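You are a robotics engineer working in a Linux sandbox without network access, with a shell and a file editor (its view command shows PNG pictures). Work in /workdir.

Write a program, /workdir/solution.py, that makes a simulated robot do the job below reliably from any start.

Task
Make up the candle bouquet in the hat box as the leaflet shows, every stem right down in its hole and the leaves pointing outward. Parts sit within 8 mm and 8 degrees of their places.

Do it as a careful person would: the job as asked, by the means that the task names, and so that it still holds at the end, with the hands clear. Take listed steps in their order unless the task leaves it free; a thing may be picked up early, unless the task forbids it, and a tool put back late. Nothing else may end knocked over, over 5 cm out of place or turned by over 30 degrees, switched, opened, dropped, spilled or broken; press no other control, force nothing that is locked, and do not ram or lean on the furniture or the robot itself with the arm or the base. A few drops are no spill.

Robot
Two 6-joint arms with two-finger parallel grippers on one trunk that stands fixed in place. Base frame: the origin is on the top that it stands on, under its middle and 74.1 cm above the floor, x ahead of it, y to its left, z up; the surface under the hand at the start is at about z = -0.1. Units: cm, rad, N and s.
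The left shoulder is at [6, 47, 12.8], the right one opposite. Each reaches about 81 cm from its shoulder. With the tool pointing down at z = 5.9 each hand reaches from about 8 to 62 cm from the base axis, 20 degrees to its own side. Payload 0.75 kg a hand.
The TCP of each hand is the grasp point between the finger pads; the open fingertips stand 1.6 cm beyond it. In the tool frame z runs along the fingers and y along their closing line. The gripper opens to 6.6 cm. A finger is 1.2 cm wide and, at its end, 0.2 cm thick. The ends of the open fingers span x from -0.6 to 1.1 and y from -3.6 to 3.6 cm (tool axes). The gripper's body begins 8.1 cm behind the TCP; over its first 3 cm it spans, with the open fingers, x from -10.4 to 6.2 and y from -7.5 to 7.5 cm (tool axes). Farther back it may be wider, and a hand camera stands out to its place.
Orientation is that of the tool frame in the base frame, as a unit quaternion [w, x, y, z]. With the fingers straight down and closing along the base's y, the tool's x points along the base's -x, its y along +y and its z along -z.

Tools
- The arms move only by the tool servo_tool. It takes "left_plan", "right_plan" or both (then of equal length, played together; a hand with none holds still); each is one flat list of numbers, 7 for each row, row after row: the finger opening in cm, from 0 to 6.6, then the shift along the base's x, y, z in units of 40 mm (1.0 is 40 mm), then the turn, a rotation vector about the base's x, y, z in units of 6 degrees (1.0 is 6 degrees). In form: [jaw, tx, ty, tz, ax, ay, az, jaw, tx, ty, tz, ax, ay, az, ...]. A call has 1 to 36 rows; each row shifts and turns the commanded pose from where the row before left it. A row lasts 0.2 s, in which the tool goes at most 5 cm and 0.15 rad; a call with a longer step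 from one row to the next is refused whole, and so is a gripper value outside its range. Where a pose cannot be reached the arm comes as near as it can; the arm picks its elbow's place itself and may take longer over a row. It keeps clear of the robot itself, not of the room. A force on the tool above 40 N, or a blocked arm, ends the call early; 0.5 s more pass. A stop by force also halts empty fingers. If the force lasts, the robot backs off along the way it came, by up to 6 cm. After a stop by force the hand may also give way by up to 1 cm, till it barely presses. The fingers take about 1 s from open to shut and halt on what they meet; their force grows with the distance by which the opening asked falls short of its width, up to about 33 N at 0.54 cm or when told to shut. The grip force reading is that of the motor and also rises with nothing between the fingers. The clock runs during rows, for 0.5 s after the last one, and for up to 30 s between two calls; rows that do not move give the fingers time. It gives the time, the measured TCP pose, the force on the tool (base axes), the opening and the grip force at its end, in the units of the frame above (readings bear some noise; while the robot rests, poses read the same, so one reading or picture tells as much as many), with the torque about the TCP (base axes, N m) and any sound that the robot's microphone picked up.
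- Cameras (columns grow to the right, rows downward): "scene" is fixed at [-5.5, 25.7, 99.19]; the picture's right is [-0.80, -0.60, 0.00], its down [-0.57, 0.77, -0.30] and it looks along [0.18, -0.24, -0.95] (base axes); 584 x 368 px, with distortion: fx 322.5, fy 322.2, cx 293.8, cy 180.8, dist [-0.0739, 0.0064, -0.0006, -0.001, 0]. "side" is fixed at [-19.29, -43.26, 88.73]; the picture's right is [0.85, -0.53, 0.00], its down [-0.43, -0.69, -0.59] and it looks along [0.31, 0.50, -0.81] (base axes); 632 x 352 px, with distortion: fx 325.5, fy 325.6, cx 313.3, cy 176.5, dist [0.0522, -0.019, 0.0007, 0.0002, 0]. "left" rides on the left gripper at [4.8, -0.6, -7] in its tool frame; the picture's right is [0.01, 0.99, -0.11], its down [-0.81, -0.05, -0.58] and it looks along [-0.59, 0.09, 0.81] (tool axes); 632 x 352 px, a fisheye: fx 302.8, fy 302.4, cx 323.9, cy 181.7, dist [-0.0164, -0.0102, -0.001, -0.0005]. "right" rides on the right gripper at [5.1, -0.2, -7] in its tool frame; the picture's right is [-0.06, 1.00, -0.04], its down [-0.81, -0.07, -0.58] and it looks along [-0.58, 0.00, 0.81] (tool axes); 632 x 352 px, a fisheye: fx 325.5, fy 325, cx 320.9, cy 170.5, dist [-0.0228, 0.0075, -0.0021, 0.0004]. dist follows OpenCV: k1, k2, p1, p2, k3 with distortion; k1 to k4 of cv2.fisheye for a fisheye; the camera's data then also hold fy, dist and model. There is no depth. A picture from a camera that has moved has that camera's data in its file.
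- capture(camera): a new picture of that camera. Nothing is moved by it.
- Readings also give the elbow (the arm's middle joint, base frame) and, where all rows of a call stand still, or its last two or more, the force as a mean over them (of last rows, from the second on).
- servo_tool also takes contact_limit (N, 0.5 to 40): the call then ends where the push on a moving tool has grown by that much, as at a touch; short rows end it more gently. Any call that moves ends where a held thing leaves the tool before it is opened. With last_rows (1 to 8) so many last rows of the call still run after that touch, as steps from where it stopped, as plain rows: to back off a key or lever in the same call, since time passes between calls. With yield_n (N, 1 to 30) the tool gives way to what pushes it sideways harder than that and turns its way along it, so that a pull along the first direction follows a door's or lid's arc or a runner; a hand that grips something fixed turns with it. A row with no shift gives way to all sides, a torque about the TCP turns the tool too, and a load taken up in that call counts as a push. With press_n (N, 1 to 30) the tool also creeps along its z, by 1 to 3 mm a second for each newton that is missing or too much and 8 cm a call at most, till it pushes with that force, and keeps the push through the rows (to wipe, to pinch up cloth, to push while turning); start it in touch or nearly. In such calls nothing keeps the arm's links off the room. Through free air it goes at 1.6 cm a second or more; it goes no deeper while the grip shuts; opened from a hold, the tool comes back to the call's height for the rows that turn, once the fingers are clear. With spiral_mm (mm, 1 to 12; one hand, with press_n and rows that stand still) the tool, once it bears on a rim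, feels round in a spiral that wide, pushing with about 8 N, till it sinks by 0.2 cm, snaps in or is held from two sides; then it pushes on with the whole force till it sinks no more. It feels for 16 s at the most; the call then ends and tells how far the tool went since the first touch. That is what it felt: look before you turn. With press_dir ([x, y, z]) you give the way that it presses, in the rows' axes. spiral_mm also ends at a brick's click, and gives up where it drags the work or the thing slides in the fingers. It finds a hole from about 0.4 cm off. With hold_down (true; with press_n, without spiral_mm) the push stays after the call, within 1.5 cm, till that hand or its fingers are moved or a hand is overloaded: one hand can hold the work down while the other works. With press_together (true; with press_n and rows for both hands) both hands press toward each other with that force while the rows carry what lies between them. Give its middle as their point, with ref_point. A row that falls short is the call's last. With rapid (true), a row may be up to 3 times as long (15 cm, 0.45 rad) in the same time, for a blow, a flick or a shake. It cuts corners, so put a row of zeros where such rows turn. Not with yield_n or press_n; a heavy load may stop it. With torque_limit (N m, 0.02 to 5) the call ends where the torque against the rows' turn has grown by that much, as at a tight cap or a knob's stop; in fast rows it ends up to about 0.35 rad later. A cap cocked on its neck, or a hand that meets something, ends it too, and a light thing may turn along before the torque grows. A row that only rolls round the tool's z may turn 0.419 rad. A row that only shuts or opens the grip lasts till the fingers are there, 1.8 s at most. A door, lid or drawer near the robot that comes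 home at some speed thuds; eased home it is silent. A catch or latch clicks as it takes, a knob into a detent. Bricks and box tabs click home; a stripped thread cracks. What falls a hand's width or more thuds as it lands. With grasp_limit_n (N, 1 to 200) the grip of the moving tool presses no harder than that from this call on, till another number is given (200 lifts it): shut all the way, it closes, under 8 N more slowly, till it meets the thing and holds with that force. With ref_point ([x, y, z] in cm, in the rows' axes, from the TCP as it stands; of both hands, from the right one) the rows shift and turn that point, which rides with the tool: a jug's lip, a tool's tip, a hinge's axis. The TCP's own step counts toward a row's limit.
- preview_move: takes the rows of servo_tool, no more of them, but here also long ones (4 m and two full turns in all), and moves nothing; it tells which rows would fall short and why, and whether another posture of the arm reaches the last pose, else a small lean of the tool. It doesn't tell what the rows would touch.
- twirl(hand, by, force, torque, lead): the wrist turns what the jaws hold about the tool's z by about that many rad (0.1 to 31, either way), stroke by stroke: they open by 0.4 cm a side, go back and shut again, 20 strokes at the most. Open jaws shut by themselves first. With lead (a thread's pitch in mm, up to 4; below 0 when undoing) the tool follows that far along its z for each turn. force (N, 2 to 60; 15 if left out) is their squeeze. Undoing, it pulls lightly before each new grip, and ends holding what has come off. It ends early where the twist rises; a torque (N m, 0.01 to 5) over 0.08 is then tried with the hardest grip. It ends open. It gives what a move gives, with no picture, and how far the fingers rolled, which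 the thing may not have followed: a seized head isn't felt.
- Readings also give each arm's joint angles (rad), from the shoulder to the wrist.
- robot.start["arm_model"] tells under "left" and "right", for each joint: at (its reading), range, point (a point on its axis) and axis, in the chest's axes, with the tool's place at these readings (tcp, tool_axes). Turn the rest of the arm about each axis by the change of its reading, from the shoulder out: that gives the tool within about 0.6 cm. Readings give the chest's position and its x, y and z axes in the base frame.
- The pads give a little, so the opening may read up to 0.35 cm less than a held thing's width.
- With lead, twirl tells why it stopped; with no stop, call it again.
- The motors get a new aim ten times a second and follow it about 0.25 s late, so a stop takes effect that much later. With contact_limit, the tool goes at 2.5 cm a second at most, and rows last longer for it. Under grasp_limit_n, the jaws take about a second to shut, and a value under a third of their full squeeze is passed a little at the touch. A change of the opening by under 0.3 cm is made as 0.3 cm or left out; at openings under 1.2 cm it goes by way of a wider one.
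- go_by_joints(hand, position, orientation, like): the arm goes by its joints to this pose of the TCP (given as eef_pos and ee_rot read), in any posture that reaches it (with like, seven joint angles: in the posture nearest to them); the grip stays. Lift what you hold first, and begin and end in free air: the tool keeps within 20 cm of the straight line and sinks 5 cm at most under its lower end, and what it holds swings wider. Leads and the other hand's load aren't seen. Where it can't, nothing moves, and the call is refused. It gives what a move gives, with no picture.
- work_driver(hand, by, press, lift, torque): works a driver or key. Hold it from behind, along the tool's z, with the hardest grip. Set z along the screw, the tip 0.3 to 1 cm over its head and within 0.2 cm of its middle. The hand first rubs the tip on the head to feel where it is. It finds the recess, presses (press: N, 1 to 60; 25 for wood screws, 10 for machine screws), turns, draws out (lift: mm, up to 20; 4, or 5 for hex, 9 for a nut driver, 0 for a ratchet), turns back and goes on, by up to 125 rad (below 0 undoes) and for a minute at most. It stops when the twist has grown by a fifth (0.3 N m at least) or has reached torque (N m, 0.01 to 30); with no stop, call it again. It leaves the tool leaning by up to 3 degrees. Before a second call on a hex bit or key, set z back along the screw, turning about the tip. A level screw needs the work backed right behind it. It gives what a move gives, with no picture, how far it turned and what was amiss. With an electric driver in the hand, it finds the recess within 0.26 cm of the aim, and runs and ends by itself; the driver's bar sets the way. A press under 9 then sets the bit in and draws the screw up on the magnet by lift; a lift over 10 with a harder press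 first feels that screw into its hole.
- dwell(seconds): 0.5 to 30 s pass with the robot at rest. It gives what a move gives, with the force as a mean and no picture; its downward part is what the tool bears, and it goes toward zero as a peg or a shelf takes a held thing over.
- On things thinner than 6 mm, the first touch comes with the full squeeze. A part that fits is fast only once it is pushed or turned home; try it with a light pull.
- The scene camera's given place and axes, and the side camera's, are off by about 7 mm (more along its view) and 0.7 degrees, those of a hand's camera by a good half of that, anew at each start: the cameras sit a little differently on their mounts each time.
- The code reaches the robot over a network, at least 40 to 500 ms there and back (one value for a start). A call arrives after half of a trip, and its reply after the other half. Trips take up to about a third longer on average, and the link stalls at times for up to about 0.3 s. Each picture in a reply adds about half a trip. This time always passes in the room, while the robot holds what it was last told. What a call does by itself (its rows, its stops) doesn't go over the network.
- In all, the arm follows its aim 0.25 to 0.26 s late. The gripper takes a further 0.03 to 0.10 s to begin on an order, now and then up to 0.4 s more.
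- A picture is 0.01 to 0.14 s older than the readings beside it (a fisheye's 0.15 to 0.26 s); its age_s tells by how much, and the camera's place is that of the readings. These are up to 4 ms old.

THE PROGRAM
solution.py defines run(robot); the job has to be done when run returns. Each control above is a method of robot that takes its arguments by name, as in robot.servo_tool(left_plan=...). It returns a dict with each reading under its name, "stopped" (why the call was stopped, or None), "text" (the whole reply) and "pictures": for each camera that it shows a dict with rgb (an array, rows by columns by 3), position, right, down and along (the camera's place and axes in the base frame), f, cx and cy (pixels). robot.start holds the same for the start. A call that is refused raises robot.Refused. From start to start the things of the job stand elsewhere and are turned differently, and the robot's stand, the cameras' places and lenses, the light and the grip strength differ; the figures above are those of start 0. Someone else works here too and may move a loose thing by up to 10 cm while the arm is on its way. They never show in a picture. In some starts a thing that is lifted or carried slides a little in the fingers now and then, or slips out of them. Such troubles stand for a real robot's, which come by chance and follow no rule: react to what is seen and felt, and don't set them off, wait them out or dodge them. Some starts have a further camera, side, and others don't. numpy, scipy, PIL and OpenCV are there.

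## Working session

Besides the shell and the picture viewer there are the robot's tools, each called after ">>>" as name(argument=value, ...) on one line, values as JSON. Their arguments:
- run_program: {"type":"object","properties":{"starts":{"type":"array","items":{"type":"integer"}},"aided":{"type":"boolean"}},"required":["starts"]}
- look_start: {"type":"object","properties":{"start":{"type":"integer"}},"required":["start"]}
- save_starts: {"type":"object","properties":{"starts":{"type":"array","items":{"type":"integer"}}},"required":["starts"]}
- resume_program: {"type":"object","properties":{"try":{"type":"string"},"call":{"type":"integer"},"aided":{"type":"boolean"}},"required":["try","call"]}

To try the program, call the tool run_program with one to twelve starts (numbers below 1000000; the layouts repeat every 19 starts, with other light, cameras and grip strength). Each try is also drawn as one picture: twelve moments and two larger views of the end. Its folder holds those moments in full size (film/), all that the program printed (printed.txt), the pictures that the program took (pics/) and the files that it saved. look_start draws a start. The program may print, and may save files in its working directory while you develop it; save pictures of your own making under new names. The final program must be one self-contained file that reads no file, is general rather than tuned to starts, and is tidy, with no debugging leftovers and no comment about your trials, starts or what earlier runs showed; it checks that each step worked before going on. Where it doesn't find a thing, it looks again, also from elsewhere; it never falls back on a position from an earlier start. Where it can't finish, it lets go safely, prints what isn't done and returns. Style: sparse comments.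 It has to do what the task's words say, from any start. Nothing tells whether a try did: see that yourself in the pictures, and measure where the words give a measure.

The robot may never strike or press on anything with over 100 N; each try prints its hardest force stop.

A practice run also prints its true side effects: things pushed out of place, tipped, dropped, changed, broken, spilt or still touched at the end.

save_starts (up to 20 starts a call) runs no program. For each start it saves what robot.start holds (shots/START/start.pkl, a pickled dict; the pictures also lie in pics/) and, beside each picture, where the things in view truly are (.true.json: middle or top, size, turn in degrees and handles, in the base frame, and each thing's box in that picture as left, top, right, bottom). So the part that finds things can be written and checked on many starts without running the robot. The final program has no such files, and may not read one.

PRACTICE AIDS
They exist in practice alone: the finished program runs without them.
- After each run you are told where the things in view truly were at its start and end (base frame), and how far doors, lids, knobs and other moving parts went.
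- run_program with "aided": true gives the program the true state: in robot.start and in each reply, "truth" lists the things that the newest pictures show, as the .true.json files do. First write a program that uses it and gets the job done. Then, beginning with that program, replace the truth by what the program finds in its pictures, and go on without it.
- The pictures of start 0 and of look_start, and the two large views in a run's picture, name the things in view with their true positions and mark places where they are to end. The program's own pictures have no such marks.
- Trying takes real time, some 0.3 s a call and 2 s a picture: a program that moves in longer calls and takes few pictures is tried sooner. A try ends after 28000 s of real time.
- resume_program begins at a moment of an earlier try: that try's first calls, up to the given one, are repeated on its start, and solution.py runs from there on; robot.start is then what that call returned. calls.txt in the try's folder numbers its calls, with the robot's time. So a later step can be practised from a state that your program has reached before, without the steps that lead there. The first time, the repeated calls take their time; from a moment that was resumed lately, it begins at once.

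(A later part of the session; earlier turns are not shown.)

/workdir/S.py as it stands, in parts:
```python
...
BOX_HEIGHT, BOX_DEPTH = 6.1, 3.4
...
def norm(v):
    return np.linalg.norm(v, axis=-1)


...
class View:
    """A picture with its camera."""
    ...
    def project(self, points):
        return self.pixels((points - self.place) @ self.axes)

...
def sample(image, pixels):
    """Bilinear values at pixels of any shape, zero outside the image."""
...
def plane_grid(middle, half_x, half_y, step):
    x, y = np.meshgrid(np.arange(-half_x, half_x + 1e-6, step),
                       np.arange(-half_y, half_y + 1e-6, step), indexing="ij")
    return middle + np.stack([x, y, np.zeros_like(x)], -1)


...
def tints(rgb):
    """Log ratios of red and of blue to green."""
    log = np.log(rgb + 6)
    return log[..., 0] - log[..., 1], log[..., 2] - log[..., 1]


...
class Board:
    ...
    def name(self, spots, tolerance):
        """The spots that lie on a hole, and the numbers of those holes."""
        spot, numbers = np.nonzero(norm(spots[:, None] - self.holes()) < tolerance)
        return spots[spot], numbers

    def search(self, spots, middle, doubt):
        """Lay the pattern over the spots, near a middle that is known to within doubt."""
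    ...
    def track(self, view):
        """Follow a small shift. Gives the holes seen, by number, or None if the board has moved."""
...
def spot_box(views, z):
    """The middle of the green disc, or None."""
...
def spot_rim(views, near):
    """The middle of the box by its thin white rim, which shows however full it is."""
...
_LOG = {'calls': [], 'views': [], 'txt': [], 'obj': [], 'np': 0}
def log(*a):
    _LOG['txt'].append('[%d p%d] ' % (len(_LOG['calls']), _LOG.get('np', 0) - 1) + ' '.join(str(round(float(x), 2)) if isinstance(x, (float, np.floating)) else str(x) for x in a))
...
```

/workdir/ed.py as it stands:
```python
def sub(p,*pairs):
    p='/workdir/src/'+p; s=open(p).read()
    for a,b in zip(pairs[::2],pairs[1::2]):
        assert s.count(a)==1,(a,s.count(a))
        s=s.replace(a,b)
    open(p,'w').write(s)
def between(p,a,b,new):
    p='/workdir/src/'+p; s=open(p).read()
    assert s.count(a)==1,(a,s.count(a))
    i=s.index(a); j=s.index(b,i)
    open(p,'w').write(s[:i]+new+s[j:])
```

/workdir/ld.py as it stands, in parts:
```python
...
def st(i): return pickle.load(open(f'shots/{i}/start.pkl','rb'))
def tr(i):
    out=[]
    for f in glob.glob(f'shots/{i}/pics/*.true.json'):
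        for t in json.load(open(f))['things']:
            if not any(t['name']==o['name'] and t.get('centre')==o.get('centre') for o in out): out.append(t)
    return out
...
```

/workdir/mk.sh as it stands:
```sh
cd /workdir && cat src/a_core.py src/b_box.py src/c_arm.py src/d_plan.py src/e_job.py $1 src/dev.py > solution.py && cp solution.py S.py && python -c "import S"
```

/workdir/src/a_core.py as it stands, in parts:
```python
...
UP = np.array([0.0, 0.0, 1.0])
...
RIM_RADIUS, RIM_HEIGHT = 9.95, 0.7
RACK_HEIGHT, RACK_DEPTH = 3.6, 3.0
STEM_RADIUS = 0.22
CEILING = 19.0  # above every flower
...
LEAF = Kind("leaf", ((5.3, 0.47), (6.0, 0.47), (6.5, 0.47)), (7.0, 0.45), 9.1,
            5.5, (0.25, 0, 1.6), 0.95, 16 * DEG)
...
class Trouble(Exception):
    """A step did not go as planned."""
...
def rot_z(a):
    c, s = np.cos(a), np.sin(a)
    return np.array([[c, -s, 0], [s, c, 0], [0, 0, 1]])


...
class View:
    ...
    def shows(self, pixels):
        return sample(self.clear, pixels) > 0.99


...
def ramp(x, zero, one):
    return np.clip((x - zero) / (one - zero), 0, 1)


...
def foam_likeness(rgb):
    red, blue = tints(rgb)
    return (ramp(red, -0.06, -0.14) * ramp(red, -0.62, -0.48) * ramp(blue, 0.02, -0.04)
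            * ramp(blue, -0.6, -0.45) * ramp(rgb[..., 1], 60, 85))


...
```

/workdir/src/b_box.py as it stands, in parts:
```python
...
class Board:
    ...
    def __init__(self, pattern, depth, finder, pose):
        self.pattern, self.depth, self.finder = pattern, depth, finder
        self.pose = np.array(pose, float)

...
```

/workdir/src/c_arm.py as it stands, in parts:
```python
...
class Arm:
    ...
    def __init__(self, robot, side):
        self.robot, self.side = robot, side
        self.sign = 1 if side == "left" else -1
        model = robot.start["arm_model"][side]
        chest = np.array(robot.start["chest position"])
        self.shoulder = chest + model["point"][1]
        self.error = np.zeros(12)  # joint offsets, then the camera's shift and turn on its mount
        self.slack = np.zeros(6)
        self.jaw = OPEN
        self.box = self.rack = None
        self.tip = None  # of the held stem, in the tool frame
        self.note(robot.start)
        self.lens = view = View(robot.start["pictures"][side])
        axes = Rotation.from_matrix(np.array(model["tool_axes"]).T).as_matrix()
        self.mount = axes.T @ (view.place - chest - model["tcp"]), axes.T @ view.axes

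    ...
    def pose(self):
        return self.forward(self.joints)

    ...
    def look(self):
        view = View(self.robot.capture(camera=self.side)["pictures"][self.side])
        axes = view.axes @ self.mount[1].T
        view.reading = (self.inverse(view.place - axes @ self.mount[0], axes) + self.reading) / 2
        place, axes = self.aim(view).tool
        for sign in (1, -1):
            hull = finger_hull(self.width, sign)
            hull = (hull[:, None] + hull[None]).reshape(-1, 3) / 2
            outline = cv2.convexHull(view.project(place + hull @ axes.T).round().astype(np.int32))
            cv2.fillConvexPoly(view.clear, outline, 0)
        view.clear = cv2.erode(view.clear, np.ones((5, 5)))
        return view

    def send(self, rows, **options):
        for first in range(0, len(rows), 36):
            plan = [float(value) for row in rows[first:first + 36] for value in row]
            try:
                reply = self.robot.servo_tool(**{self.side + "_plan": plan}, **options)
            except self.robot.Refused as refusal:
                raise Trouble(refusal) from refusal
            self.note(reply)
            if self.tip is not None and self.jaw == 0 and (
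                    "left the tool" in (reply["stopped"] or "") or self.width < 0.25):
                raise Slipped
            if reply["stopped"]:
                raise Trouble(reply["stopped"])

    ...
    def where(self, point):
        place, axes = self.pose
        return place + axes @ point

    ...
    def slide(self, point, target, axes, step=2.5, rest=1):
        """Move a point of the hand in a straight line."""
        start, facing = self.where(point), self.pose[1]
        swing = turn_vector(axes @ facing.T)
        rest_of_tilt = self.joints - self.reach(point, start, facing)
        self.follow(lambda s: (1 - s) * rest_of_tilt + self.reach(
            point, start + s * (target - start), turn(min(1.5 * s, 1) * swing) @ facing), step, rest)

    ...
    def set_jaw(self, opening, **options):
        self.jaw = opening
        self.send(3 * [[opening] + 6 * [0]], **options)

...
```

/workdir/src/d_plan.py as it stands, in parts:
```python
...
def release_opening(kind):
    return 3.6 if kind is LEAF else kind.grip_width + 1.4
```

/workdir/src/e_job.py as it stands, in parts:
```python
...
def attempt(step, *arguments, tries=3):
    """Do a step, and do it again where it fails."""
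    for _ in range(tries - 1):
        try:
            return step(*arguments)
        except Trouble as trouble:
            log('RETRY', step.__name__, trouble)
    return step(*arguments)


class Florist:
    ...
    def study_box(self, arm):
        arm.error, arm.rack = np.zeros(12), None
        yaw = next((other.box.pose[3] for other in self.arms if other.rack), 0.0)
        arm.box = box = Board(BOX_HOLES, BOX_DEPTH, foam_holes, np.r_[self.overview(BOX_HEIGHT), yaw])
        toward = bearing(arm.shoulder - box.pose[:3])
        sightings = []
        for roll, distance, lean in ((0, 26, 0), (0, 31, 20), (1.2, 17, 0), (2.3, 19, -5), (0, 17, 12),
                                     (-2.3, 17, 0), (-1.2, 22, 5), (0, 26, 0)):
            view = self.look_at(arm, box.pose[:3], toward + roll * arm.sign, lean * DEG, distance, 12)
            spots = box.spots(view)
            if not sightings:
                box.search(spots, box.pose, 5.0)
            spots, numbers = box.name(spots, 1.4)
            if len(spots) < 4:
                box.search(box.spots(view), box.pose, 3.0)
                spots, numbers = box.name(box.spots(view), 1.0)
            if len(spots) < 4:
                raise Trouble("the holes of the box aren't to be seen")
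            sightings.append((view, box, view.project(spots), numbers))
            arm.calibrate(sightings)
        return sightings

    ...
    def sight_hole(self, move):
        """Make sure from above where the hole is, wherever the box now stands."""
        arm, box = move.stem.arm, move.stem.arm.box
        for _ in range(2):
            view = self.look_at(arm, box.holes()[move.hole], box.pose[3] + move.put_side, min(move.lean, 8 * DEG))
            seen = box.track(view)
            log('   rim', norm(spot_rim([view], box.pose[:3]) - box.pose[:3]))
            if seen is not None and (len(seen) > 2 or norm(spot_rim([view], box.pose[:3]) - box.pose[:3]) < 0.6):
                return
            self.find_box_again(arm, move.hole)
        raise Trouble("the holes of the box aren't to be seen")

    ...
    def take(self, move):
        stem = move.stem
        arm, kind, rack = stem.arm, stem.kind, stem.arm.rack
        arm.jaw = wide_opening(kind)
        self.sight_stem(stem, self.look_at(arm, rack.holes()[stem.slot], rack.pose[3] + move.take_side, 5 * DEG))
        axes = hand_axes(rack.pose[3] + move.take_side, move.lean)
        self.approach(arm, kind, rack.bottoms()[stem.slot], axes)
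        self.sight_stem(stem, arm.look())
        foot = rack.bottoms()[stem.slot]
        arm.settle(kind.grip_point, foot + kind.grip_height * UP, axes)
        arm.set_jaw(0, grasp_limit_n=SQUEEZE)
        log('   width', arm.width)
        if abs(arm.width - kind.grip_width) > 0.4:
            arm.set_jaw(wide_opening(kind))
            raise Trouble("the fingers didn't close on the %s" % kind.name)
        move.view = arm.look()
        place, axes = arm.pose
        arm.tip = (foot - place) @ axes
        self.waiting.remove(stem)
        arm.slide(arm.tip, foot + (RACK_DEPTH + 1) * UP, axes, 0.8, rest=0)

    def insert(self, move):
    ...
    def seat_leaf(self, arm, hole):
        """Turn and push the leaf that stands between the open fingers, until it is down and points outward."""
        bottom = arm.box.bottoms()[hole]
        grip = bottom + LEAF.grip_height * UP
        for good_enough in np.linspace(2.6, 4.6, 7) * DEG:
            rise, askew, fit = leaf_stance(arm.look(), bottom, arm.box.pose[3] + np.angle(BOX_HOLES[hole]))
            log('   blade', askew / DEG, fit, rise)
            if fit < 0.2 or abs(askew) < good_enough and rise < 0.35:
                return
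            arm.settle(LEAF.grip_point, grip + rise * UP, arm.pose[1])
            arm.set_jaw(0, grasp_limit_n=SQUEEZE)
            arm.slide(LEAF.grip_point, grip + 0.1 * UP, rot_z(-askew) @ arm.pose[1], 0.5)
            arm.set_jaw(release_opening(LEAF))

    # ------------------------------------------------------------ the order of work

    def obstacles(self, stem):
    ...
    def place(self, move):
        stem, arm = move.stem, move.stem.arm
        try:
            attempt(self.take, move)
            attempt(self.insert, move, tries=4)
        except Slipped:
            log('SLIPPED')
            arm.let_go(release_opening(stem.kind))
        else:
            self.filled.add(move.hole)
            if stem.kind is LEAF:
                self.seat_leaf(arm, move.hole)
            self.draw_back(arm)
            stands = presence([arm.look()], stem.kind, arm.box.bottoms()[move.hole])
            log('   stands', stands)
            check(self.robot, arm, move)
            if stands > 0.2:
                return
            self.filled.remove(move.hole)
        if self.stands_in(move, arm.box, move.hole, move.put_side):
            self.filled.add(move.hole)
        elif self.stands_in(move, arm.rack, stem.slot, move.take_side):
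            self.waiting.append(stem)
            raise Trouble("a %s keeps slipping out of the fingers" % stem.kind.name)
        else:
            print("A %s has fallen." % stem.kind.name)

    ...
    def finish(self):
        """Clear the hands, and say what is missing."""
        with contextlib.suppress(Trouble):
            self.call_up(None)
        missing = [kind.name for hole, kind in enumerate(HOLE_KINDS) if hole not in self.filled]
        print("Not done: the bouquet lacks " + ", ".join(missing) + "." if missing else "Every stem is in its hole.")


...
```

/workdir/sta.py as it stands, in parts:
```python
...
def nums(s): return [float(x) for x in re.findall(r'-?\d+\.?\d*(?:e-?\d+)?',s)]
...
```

>>> save_starts(starts=[100,101,102,103,104,105,106,107,108,109,110,111,112,113,114,115,116,117,118,119])

```text
shots/100: start.pkl, pics/000_scene.true.json, pics/000_right.true.json, pics/000_left.true.json, pics/000_side.true.json
shots/101: start.pkl, pics/000_scene.true.json, pics/000_right.true.json, pics/000_left.true.json, pics/000_side.true.json
shots/102: start.pkl, pics/000_scene.true.json, pics/000_right.true.json, pics/000_left.true.json, pics/000_side.true.json
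shots/103: start.pkl, pics/000_scene.true.json, pics/000_right.true.json, pics/000_left.true.json, pics/000_side.true.json
shots/104: start.pkl, pics/000_scene.true.json, pics/000_right.true.json, pics/000_left.true.json, pics/000_side.true.json
shots/105: start.pkl, pics/000_scene.true.json, pics/000_right.true.json, pics/000_left.true.json, pics/000_side.true.json
shots/106: start.pkl, pics/000_scene.true.json, pics/000_right.true.json, pics/000_left.true.json, pics/000_side.true.json
shots/107: start.pkl, pics/000_scene.true.json, pics/000_right.true.json, pics/000_left.true.json, pics/000_side.true.json
shots/108: start.pkl, pics/000_scene.true.json, pics/000_right.true.json, pics/000_left.true.json, pics/000_side.true.json
shots/109: start.pkl, pics/000_scene.true.json, pics/000_right.true.json, pics/000_left.true.json, pics/000_side.true.json
shots/110: start.pkl, pics/000_scene.true.json, pics/000_right.true.json, pics/000_left.true.json, pics/000_side.true.json
shots/111: start.pkl, pics/000_scene.true.json, pics/000_right.true.json, pics/000_left.true.json, pics/000_side.true.json
shots/112: start.pkl, pics/000_scene.true.json, pics/000_right.true.json, pics/000_left.true.json, pics/000_side.true.json
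shots/113: start.pkl, pics/000_scene.true.json, pics/000_right.true.json, pics/000_left.true.json, pics/000_side.true.json
shots/114: start.pkl, pics/000_scene.true.json, pics/000_right.true.json, pics/000_left.true.json, pics/000_side.true.json
shots/115: start.pkl, pics/000_scene.true.json, pics/000_right.true.json, pics/000_left.true.json, pics/000_side.true.json
shots/116: start.pkl, pics/000_scene.true.json, pics/000_right.true.json, pics/000_left.true.json, pics/000_side.true.json
shots/117: start.pkl, pics/000_scene.true.json, pics/000_right.true.json, pics/000_left.true.json, pics/000_side.true.json
shots/118: start.pkl, pics/000_scene.true.json, pics/000_right.true.json, pics/000_left.true.json, pics/000_side.true.json
shots/119: start.pkl, pics/000_scene.true.json, pics/000_right.true.json, pics/000_left.true.json, pics/000_side.true.json
```

>>> save_starts(starts=[120,121,122,123,124,125,126,127,128,129,130,131,132,133,134,135,136,137,138,139])

```text
shots/120: start.pkl, pics/000_scene.true.json, pics/000_right.true.json, pics/000_left.true.json, pics/000_side.true.json
shots/121: start.pkl, pics/000_scene.true.json, pics/000_right.true.json, pics/000_left.true.json, pics/000_side.true.json
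shots/122: start.pkl, pics/000_scene.true.json, pics/000_right.true.json, pics/000_left.true.json, pics/000_side.true.json
shots/123: start.pkl, pics/000_scene.true.json, pics/000_right.true.json, pics/000_left.true.json, pics/000_side.true.json
shots/124: start.pkl, pics/000_scene.true.json, pics/000_right.true.json, pics/000_left.true.json, pics/000_side.true.json
shots/125: start.pkl, pics/000_scene.true.json, pics/000_right.true.json, pics/000_left.true.json, pics/000_side.true.json
shots/126: start.pkl, pics/000_scene.true.json, pics/000_right.true.json, pics/000_left.true.json, pics/000_side.true.json
shots/127: start.pkl, pics/000_scene.true.json, pics/000_right.true.json, pics/000_left.true.json, pics/000_side.true.json
shots/128: start.pkl, pics/000_scene.true.json, pics/000_right.true.json, pics/000_left.true.json, pics/000_side.true.json
shots/129: start.pkl, pics/000_scene.true.json, pics/000_right.true.json, pics/000_left.true.json, pics/000_side.true.json
shots/130: start.pkl, pics/000_scene.true.json, pics/000_right.true.json, pics/000_left.true.json, pics/000_side.true.json
shots/131: start.pkl, pics/000_scene.true.json, pics/000_right.true.json, pics/000_left.true.json, pics/000_side.true.json
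shots/132: start.pkl, pics/000_scene.true.json, pics/000_right.true.json, pics/000_left.true.json, pics/000_side.true.json
shots/133: start.pkl, pics/000_scene.true.json, pics/000_right.true.json, pics/000_left.true.json, pics/000_side.true.json
shots/134: start.pkl, pics/000_scene.true.json, pics/000_right.true.json, pics/000_left.true.json, pics/000_side.true.json
shots/135: start.pkl, pics/000_scene.true.json, pics/000_right.true.json, pics/000_left.true.json, pics/000_side.true.json
shots/136: start.pkl, pics/000_scene.true.json, pics/000_right.true.json, pics/000_left.true.json, pics/000_side.true.json
shots/137: start.pkl, pics/000_scene.true.json, pics/000_right.true.json, pics/000_left.true.json, pics/000_side.true.json
shots/138: start.pkl, pics/000_scene.true.json, pics/000_right.true.json, pics/000_left.true.json, pics/000_side.true.json
shots/139: start.pkl, pics/000_scene.true.json, pics/000_right.true.json, pics/000_left.true.json, pics/000_side.true.json
```

>>> save_starts(starts=[140,141,142,143,144,145,146,147,148,149,150,151,152,153,154,155,156,157,158,159])

```text
shots/140: start.pkl, pics/000_scene.true.json, pics/000_right.true.json, pics/000_left.true.json, pics/000_side.true.json
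shots/141: start.pkl, pics/000_scene.true.json, pics/000_right.true.json, pics/000_left.true.json, pics/000_side.true.json
shots/142: start.pkl, pics/000_scene.true.json, pics/000_right.true.json, pics/000_left.true.json, pics/000_side.true.json
shots/143: start.pkl, pics/000_scene.true.json, pics/000_right.true.json, pics/000_left.true.json, pics/000_side.true.json
shots/144: start.pkl, pics/000_scene.true.json, pics/000_right.true.json, pics/000_left.true.json, pics/000_side.true.json
shots/145: start.pkl, pics/000_scene.true.json, pics/000_right.true.json, pics/000_left.true.json, pics/000_side.true.json
shots/146: start.pkl, pics/000_scene.true.json, pics/000_right.true.json, pics/000_left.true.json, pics/000_side.true.json
shots/147: start.pkl, pics/000_scene.true.json, pics/000_right.true.json, pics/000_left.true.json, pics/000_side.true.json
shots/148: start.pkl, pics/000_scene.true.json, pics/000_right.true.json, pics/000_left.true.json, pics/000_side.true.json
shots/149: start.pkl, pics/000_scene.true.json, pics/000_right.true.json, pics/000_left.true.json, pics/000_side.true.json
shots/150: start.pkl, pics/000_scene.true.json, pics/000_right.true.json, pics/000_left.true.json, pics/000_side.true.json
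shots/151: start.pkl, pics/000_scene.true.json, pics/000_right.true.json, pics/000_left.true.json, pics/000_side.true.json
shots/152: start.pkl, pics/000_scene.true.json, pics/000_right.true.json, pics/000_left.true.json, pics/000_side.true.json
shots/153: start.pkl, pics/000_scene.true.json, pics/000_right.true.json, pics/000_left.true.json, pics/000_side.true.json
shots/154: start.pkl, pics/000_scene.true.json, pics/000_right.true.json, pics/000_left.true.json, pics/000_side.true.json
shots/155: start.pkl, pics/000_scene.true.json, pics/000_right.true.json, pics/000_left.true.json, pics/000_side.true.json
shots/156: start.pkl, pics/000_scene.true.json, pics/000_right.true.json, pics/000_left.true.json, pics/000_side.true.json
shots/157: start.pkl, pics/000_scene.true.json, pics/000_right.true.json, pics/000_left.true.json, pics/000_side.true.json
shots/158: start.pkl, pics/000_scene.true.json, pics/000_right.true.json, pics/000_left.true.json, pics/000_side.true.json
shots/159: start.pkl, pics/000_scene.true.json, pics/000_right.true.json, pics/000_left.true.json, pics/000_side.true.json
```

```bash
cd /workdir && cat > tb.py <<'E'
import S,sys,os
from S import *
from ld import *
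from sta import nums
O=[];C=[]
cast=np.exp([float(a) for a in sys.argv[1:4]] or [0,0,0])
for i in sorted(int(d) for d in os.listdir('shots') if d.isdigit()):
    s=st(i); b=[t for t in tr(i) if t['name']=='hat box'][0]; c=np.r_[b['centre'][:2],b['centre'][2]+2.75]
    vs=[View(s['pictures'][n]) for n in ('scene','side') if n in s['pictures']]
    for v in vs: v.rgb=v.rgb*cast.astype(np.float32)
    v=vs[0]; px=sample(v.rgb,v.project(plane_grid(c,5,5,.5))).reshape(-1,3); px=px[px[:,1]>90]; col=np.median(px,0); C.append((*tints(col),col[1]))
    m=spot_box(vs,BOX_HEIGHT); n=nums(S._LOG['txt'][-1].split(']',1)[1]); O.append((i,len(vs),norm(n[:2]-c[:2]),n[3],*C[-1],len(px)/441))
O=np.array(O); print(len(O),np.nanmean(C,0),np.nanstd(C,0),np.nanmin(C,0),np.nanmax(C,0)); print(O[np.argsort(-O[:,2])[:5]]); print(O[np.argsort(O[:,3])[:5]]); print((O[:,1]==1).sum(), 'bad',(O[:,2]>5).sum())
E
python tb.py; grep -h " spot " runs/020*/log.txt | awk '{print $NF}' | sort -n | uniq | tr '\n' ' '
```

```text
99 [ -0.2   -0.2  152.76] [ 0.05  0.05 16.17] [ -0.42  -0.35 107.62] [ -0.1   -0.08 191.59]
[[151.     2.     2.21   0.83  -0.22  -0.21 127.9    0.99]
 [100.     2.     2.18   0.96  -0.15  -0.17 134.12   0.99]
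 [  7.     2.     2.16   0.89  -0.15  -0.14 146.68   0.98]
 [114.     2.     1.9    0.84  -0.24  -0.18 141.36   0.99]
 [122.     2.     1.77   0.79  -0.12  -0.15 153.95   0.99]]
[[ 31.     2.     0.61   0.52  -0.14  -0.19 128.     1.  ]
 [113.     2.     1.1    0.52  -0.1   -0.14 157.59   0.99]
 [ 16.     2.     1.5    0.58  -0.24  -0.18 155.93   1.  ]
 [150.     2.     1.3    0.67  -0.17  -0.24 169.82   0.99]
 [ 35.     2.     1.     0.72  -0.16  -0.18 143.84   0.98]]
0 bad 0
0.17 0.44 0.76 0.8 0.87 0.89 0.91 0.92 0.96 0.97 
```

```bash
cd /workdir && sed -i "s/for n in ('scene','side') if/for n in os.environ.get('C','scene side').split() if/; s/print(O\[np.argsort(-O\[:,2\])\[:5\]\]); print(O\[np.argsort(O\[:,3\])\[:5\]\]);/print(O[np.argsort(-O[:,2])[:2],:4].ravel(),O[np.argsort(O[:,3])[:2],:4].ravel(),'low',(O[:,3]<.08).sum(),'wrong',((O[:,3]>.08)\&(O[:,2]>5)).sum());/; s/print(len(O),np.nanmean(C,0),np.nanstd(C,0),np.nanmin(C,0),np.nanmax(C,0)); //; s/ print((O\[:,1\]==1).sum(), 'bad',(O\[:,2\]>5).sum())//" tb.py && for c in "0 0 0" "0.08 0 0.08" "-0.1 0 -0.1" "-0.1 0 0.08" "0.08 0 -0.1"; do echo -n "$c: "; C=scene python tb.py $c; done
```

```text
0 0 0: [151.     1.     3.66   0.98  29.     1.     3.58   1.  ] [113.     1.     0.68   0.43 149.     1.     0.85   0.61] low 0 wrong 0
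0.08 0 0.08: [145.     1.    46.26   0.06 153.     1.    43.17   0.08] [ 32.     1.     0.1    0.05 149.     1.    30.4    0.05] low 9 wrong 0
-0.1 0 -0.1: [147.     1.    23.31   0.64 151.     1.     3.66   1.  ] [147.     1.    23.31   0.64 112.     1.     3.03   0.73] low 0 wrong 1
-0.1 0 0.08: [147.     1.    32.38   0.63  29.     1.     3.58   1.  ] [108.     1.     1.62   0.32 147.     1.    32.38   0.63] low 0 wrong 1
0.08 0 -0.1: [145.     1.    46.38   0.04 153.     1.    43.17   0.05] [113.     1.    37.57   0.01 149.     1.    34.37   0.01] low 10 wrong 0
```

```bash
cd /workdir && python - <<'E'
from ed import *
sub('a_core.py','ramp(red, -0.06, -0.14)','ramp(red, -0.02, -0.18)',
'''RACK_HEIGHT, RACK_DEPTH = 3.6, 3.0
''','''FOAM_TINT = -0.2
RACK_HEIGHT, RACK_DEPTH = 3.6, 3.0
''')
sub('c_arm.py','''        self.slack = np.zeros(6)
''','''        self.slack = np.zeros(6)
        self.balance = np.ones(3, np.float32)
''','''        axes = view.axes @ self.mount[1].T
''','''        view.rgb = view.rgb * self.balance
        axes = view.axes @ self.mount[1].T
''','''    def send(self, rows, **options):''','''    def balance_colours(self, view):
        """Take out the camera's colour cast, going by the foam of the empty box."""
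        pixels = view.project(plane_grid(self.box.pose[:3], 4, 4, 0.5))
        if not view.shows(pixels).any():
            raise Trouble("the foam isn't to be seen")
        red, blue = tints(np.median(sample(view.rgb, pixels[view.shows(pixels)]), 0))
        gains = np.exp(np.clip([FOAM_TINT - red, 0, FOAM_TINT - blue], -0.2, 0.2))
        self.balance *= gains
        view.rgb *= gains

    def send(self, rows, **options):''')
sub('e_job.py','''        arm.error, arm.rack = np.zeros(12), None
''','''        arm.error[:], arm.balance[:], arm.rack = 0, 1, None
''','''            spots = box.spots(view)
            if not sightings:
                box.search(spots, box.pose, 5.0)
            spots, numbers = box.name(spots, 1.4)
''','''            if not sightings:
                arm.balance_colours(view)
                box.search(box.spots(view), box.pose, 5.0)
            spots, numbers = box.name(box.spots(view), 1.4)
''','''            seen = box.track(view)
            log('   rim', norm(spot_rim([view], box.pose[:3]) - box.pose[:3]))
            if seen is not None and (len(seen) > 2 or norm(spot_rim([view], box.pose[:3]) - box.pose[:3]) < 0.6):
                return
''','''            before = box.pose[:3].copy()
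            seen = box.track(view)
            log('   rim', norm(spot_rim([view], box.pose[:3]) - box.pose[:3]), norm(box.pose[:3] - before))
            if seen and (len(seen) > 2 or norm(box.pose[:3] - before) < 0.2):
                return
            if seen is not None and norm(spot_rim([view], before) - box.pose[:3]) < 0.6:
                return
''')
E
sh mk.sh; for c in "0 0 0" "0.08 0 0.08" "-0.1 0 -0.1" "-0.1 0 0.08" "0.08 0 -0.1"; do echo -n "$c: "; C=scene python tb.py $c; done; grep -h "RETRY\|ODD" runs/020*/log.txt | grep -v "holes of the box" | cut -c1-150; for r in runs/020*; do echo $r $(grep -h "stock" $r/log.txt | cut -d' ' -f4-); done; grep -h "blade" runs/020*/log.txt | awk '{printf "%s/%s/%s ", $4,$5,$6}'
```

```text
0 0 0: [151.     1.     3.66   0.97  29.     1.     3.58   0.98] [113.     1.     0.6    0.45 149.     1.     0.52   0.54] low 0 wrong 0
0.08 0 0.08: [113.     1.    31.18   0.06 151.     1.     3.66   0.7 ] [113.     1.    31.18   0.06 149.     1.     1.03   0.11] low 1 wrong 0
-0.1 0 -0.1: [147.     1.    23.15   0.64 151.     1.     3.66   0.99] [147.     1.    23.15   0.64 112.     1.     3.03   0.73] low 0 wrong 1
-0.1 0 0.08: [147.     1.    13.32   0.62  29.     1.     3.58   1.  ] [108.     1.     1.62   0.32 147.     1.    13.32   0.62] low 0 wrong 1
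0.08 0 -0.1: [151.     1.     3.66   0.7   29.     1.     3.58   0.56] [113.     1.     1.17   0.02 149.     1.     1.03   0.11] low 1 wrong 0
runs/020_start1007 l0.65 l0.62 b0.98 l0.65 w0.30 b1.00 r0.88 r0.92 l0.50 l0.49 b0.99 b0.97 r0.87 b0.98 r0.94 r0.94
runs/020_start1008 l0.67 l0.67 b0.98 l0.70 r0.66 b1.00 r0.60 r0.69 l0.65 l0.68 b0.99 b0.99 r0.71 b1.00 r0.74 w0.30
runs/020_start1009 l0.54 l0.57 b0.91 l0.67 r0.71 b0.91 r0.63 r0.73 l0.69 l0.65 b1.00 b1.00 r0.48 b1.00 r0.59 w0.30
runs/020_start1010 l0.72 l0.69 b0.96 l0.70 r0.82 b0.93 r0.85 r0.86 l0.69 l0.63 b1.00 b1.00 r0.64 b1.00 r0.75 w0.30
runs/020_start1011 l0.72 l0.71 b1.00 l0.73 r0.97 b1.00 r0.94 r0.97 l0.72 l0.67 b1.00 b1.00 r0.92 b1.00 r0.96 w0.30
runs/020_start1012 l0.54 l0.60 b1.00 l0.67 r0.85 b1.00 r0.83 r0.88 l0.62 l0.62 b0.96 b1.00 r0.79 b0.99 r0.83 w0.30
runs/020_start1013 l0.74 l0.71 b1.00 l0.74 r0.65 b1.00 r0.70 r0.75 l0.68 l0.66 b0.96 b0.95 r0.93 b0.95 r0.95 w0.30
runs/020_start1014 l0.63 l0.66 b0.87 l0.74 r0.95 b0.92 r0.96 r0.95 l0.69 l0.72 b0.99 b0.98 r0.93 b0.98 r0.95 w0.30
runs/020_start1015 l0.72 l0.73 b0.95 l0.73 r0.95 b0.95 r0.94 r0.94 l0.65 l0.66 b0.91 b0.86 r0.97 b0.89 r0.97 w0.30
runs/020_start1016 l0.71 l0.63 b1.00 l0.74 r0.77 b1.00 r0.76 r0.79 l0.72 l0.64 b1.00 b1.00 r0.79 b0.99 r0.86 w0.30
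runs/020_start1022 l0.69 l0.63 b0.75 l0.64 r0.95 b0.81 r0.99 r0.98 l0.72 l0.70 b0.79 b0.77 r0.99 b0.76 r0.99 w0.30
runs/020_start1024 l0.71 l0.71 b0.98 l0.75 r0.97 b0.99 r0.96 r0.98 l0.68 l0.66 b0.97 b0.98 r0.99 b0.97 r0.98 w0.30
1.5/0.59/0.0 3.5/0.51/0.0 3.0/0.54/0.0 0.5/0.58/0.0 1.5/0.63/0.0 1.5/0.76/0.0 2.0/0.76/0.1 -12.0/0.7/0 11.5/0.7/0 2.0/0.75/0.0 1.5/0.71/0.0 -3.5/0.7/0.1 -1.0/0.7/0.0 2.5/0.75/0.0 -0.0/0.8/0.0 -0.0/0.76/0 -6.5/0.79/0.0 -0.0/0.71/0.0 -1.0/0.55/0 11.5/0.67/0 -10.5/0.69/0 -1.0/0.69/0 2.0/0.8/0.0 -1.5/0.64/0.0 4.0/0.8/0.1 -0.5/0.8/0.1 5.0/0.78/0.0 2.0/0.79/0.0 -2.5/0.82/0.0 -9.0/0.86/0.0 -1.5/0.85/0.0 -15.0/0.73/0.0 -5.5/0.59/0.0 -0.0/0.59/0.0 3.0/0.8/0.0 -1.5/0.8/0.0 -2.5/0.81/0.0 -1.0/0.78/0 5.5/0.66/0.1 -0.5/0.69/0 -1.0/0.51/0.0 -2.5/0.84/0.0 1.5/0.62/0.1 0.5/0.71/0.0 2.0/0.71/0.0 2.0/0.73/0.0 -0.5/0.85/0.0 -5.5/0.79/0.0 -0.0/0.77/0.0 1.0/0.85/0.0 -0.0/0.86/0.0 -1.5/0.77/0.0 -0.0/0.83/0.0 -4.5/0.59/0 -2.0/0.66/0 4.0/0.84/0 -7.0/0.83/0 -3.5/0.83/0 1.0/0.82/0 -10.0/0.79/0.1 -0.0/0.8/0.1 -0.5/0.81/0.0 3.0/0.82/0.0 1.5/0.82/0.0 -1.5/0.86/0.0 -1.5/0.82/0.0 1.0/0.74/0.0 -19.0/0.82/0.2 5.5/0.77/0.1 13.5/0.79/0.1 -1.5/0.73/0.1 0.5/0.83/0.1 2.5/0.81/0.0 -0.0/0.83/0.0 -1.5/0.57/0 -5.5/0.64/0.0 -1.5/0.68/0.0 -2.0/0.86/0.1 -12.5/0.79/0 5.0/0.8/0 3.5/0.81/0 -0.5/0.8/0 -1.5/0.78/0.1 -5.5/0.8/0.0 -0.0/0.81/0.0 -0.5/0.76/0.1 4.0/0.8/0.1 0.5/0.79/0.0 6.0/0.87/0.0 -1.0/0.87/0.0 -6.5/0.84/0.0 1.0/0.85/0.0 2.0/0.74/0.0 
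```

```bash
cd /workdir && python - <<'E'
from ed import *
sub('e_job.py','''        try:
            return step(*arguments)
        except Trouble as trouble:
            log('RETRY', step.__name__, trouble)
''','''        with contextlib.suppress(Trouble):
            return step(*arguments)
''','''            except Trouble as trouble:
                log('FAILED', trouble)
''','''            except Trouble:
                log('FAILED')
''','''        arm.slide(arm.tip, foot + (RACK_DEPTH + 1) * UP, axes, 0.8, rest=0)
''','',
'''            attempt(self.take, move)
''','''            attempt(self.take, move)
            arm.slide(arm.tip, arm.where(arm.tip) + (RACK_DEPTH + 1) * UP, arm.pose[1], 0.8, rest=0)
''','''            arm.slide(LEAF.grip_point, grip + 0.1 * UP, rot_z(-askew) @ arm.pose[1], 0.5)
            arm.set_jaw(release_opening(LEAF))
''','''            try:
                arm.slide(LEAF.grip_point, grip + 0.1 * UP, rot_z(-askew) @ arm.pose[1], 0.5)
            finally:
                arm.set_jaw(release_opening(LEAF))
''')
open('src/dev.py','a').write('''
def _trouble(self, *a):
    Exception.__init__(self, *a); log('RETRY', *a)
Trouble.__init__ = _trouble
''')
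E
cat > fin.sh <<'E'
cd /workdir && cat src/a_core.py src/b_box.py src/c_arm.py src/d_plan.py src/e_job.py | grep -v '^ *\(log\|keep\|check\)(' > final.py && python -c "import final" && cp final.py solution.py
E
sh fin.sh; wc -l final.py; awk 'length>100{print FILENAME": "FNR": "length": "$0}' final.py | cut -d: -f2-; python -m pyflakes final.py 2>&1 | head -3; python --version
```

```text
1317 final.py
 312: 113:         ridge = cv2.morphologyEx(white, cv2.MORPH_TOPHAT, cv2.getStructuringElement(cv2.MORPH_ELLIPSE, (15, 15)))
 379: 103:     half = np.interp(out, (0.4, 1.0, 1.7, 2.4, 3.2, 4.0, 4.6), (0.3, 0.9, 1.35, 1.45, 1.15, 0.55, 0.1))
 390: 106:     for across, sign in (((-0.9, -0.7, -0.4, 0.4, 0.7, 0.9), 1), ((-1.6, -1.3, -1.1, 1.1, 1.3, 1.6), -1)):
 398: 101:     """How far a leaf stands above the bottom of its hole and is turned from outward, and the fit."""
 422: 108:     height, around = np.meshgrid(np.linspace(kind.grip_height - 1, heights[-1], 36), np.linspace(-1, 1, 21))
 423: 103:     side = 0.95 * np.interp(height, heights, radii)[..., None] * level(around) + height[..., None] * UP
 431: 103:     """Where a held stem's tip has gone in the tool frame, and whether its head showed that clearly."""
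 489: 108:     coloured = np.maximum(*(darkness(weight * np.log(red + blue) - np.log(green)) for weight in (1.0, 1.6)))
 504: 102:     tip = grip + eye + ray * (np.sqrt(max((eye @ ray) ** 2 - eye @ eye + length ** 2, 0)) - eye @ ray)
 697: 102:             lambda q: max(min(q[2] - ELBOW_STRAIGHT, WRIST_BENT - q[4]), SHOULDER_BACK - q[1]), -0.9))
 719: 101:             point, start + s * (target - start), turn(min(1.5 * s, 1) * swing) @ facing), step, rest)
 749: 102:             rim = views[0].pixels((edges[:, 0] * (1 - share) + edges[:, 1] * share - offset) @ facing)
 854: 107:         return pose_cost(arm, kind, tip, hand_axes(arm.rack.pose[3] + side, lean), RACK_DEPTH, wide, balls)
 858: 111:         return pose_cost(arm, kind, tip, hand_axes(arm.box.pose[3] + side, lean), BOX_DEPTH + 1, narrow, balls)
 865: 105:             cost = (extra / (3 * DEG if extra < 0 else 5 * DEG)) ** 2 + 5 * stem.failed_holes.count(hole)
 870: 109:                     yield Move(cost + (skew / (10 * DEG)) ** 2 + take(taken, lean) + put(hole, placed, lean),
 876: 109:                     (put(hole, outward + side, lean) + (hole > 0) * (side / (30 * DEG)) ** 2, outward + side)
 917: 102:         """Bring the lowest point of the hand or of its load to target, over all that stands about."""
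 971: 102:         arm.box = box = Board(BOX_HOLES, BOX_DEPTH, foam_holes, np.r_[self.overview(BOX_HEIGHT), yaw])
 974: 103:         for roll, distance, lean in ((0, 26, 0), (0, 31, 20), (1.2, 17, 0), (2.3, 19, -5), (0, 17, 12),
 976: 102:             view = self.look_at(arm, box.pose[:3], toward + roll * arm.sign, lean * DEG, distance, 12)
 995: 109:             view = self.look_at(arm, rack.pose[:3] + along * level(rack.pose[3]), side, lean * DEG, distance)
 1002: 107:         return [(view, rack, view.project(spots), numbers) for view, spots, numbers in named if len(spots)]
 1034: 114:             view = self.look_at(arm, box.holes()[move.hole], box.pose[3] + move.put_side, min(move.lean, 8 * DEG))
 1047: 107:         views = [self.look_at(arm, near, bearing(arm.shoulder - near) + roll, 0.0) for roll in (-1.0, 1.0)]
 1049: 108:         views.append(self.look_at(arm, box.holes()[hole], box.pose[3] + np.angle(BOX_HOLES[hole]), 5 * DEG))
 1066: 102:         view = self.look_at(arm, rack.holes()[move.stem.slot], rack.pose[3] + move.take_side, 5 * DEG)
 1091: 113:         self.sight_stem(stem, self.look_at(arm, rack.holes()[stem.slot], rack.pose[3] + move.take_side, 5 * DEG))
 1128: 113:             self.travel(arm, board.holes()[number] + 2 * UP + 0.6 * level(side) + move.beside * axes[:, 1], axes)
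 1161: 122:             arm.tip = arm.tip + ray / (arm.pose[1][2] @ ray) * np.interp(depth, (-0.9, -0.3, 0.2, 0.8), (-0.6, 0, 0, 0.6))
 1180: 102:         """Stand the held stem in its slot again, or else let it go as low over the rack as can be."""
 1194: 111:         """Turn and push the leaf that stands between the open fingers, until it is down and points outward."""
 1198: 107:             rise, askew, fit = leaf_stance(arm.look(), bottom, arm.box.pose[3] + np.angle(BOX_HOLES[hole]))
 1214: 113:             + [stem_balls(other.kind, other.arm.rack.bottoms()[other.slot], other.arm.rack.pose[3] + other.blade)
 1216: 112:             + [stem_balls(HOLE_KINDS[hole], tips[hole], bearing(tips[hole] - tips[0])) for hole in self.filled])
 1265: 109:             views = {hole: self.look_at(arm, box.holes()[hole] + 4 * UP, sides[hole], 0.0) for hole in outer}
 1280: 118:                 _, askew, fit = leaf_stance(views[hole], box.bottoms()[hole], box.pose[3] + np.angle(BOX_HOLES[hole]))
 1308: 117:         print("Not done: the bouquet lacks " + ", ".join(missing) + "." if missing else "Every stem is in its hole.")
python3.13: No module named pyflakes
Python 3.13.15
```

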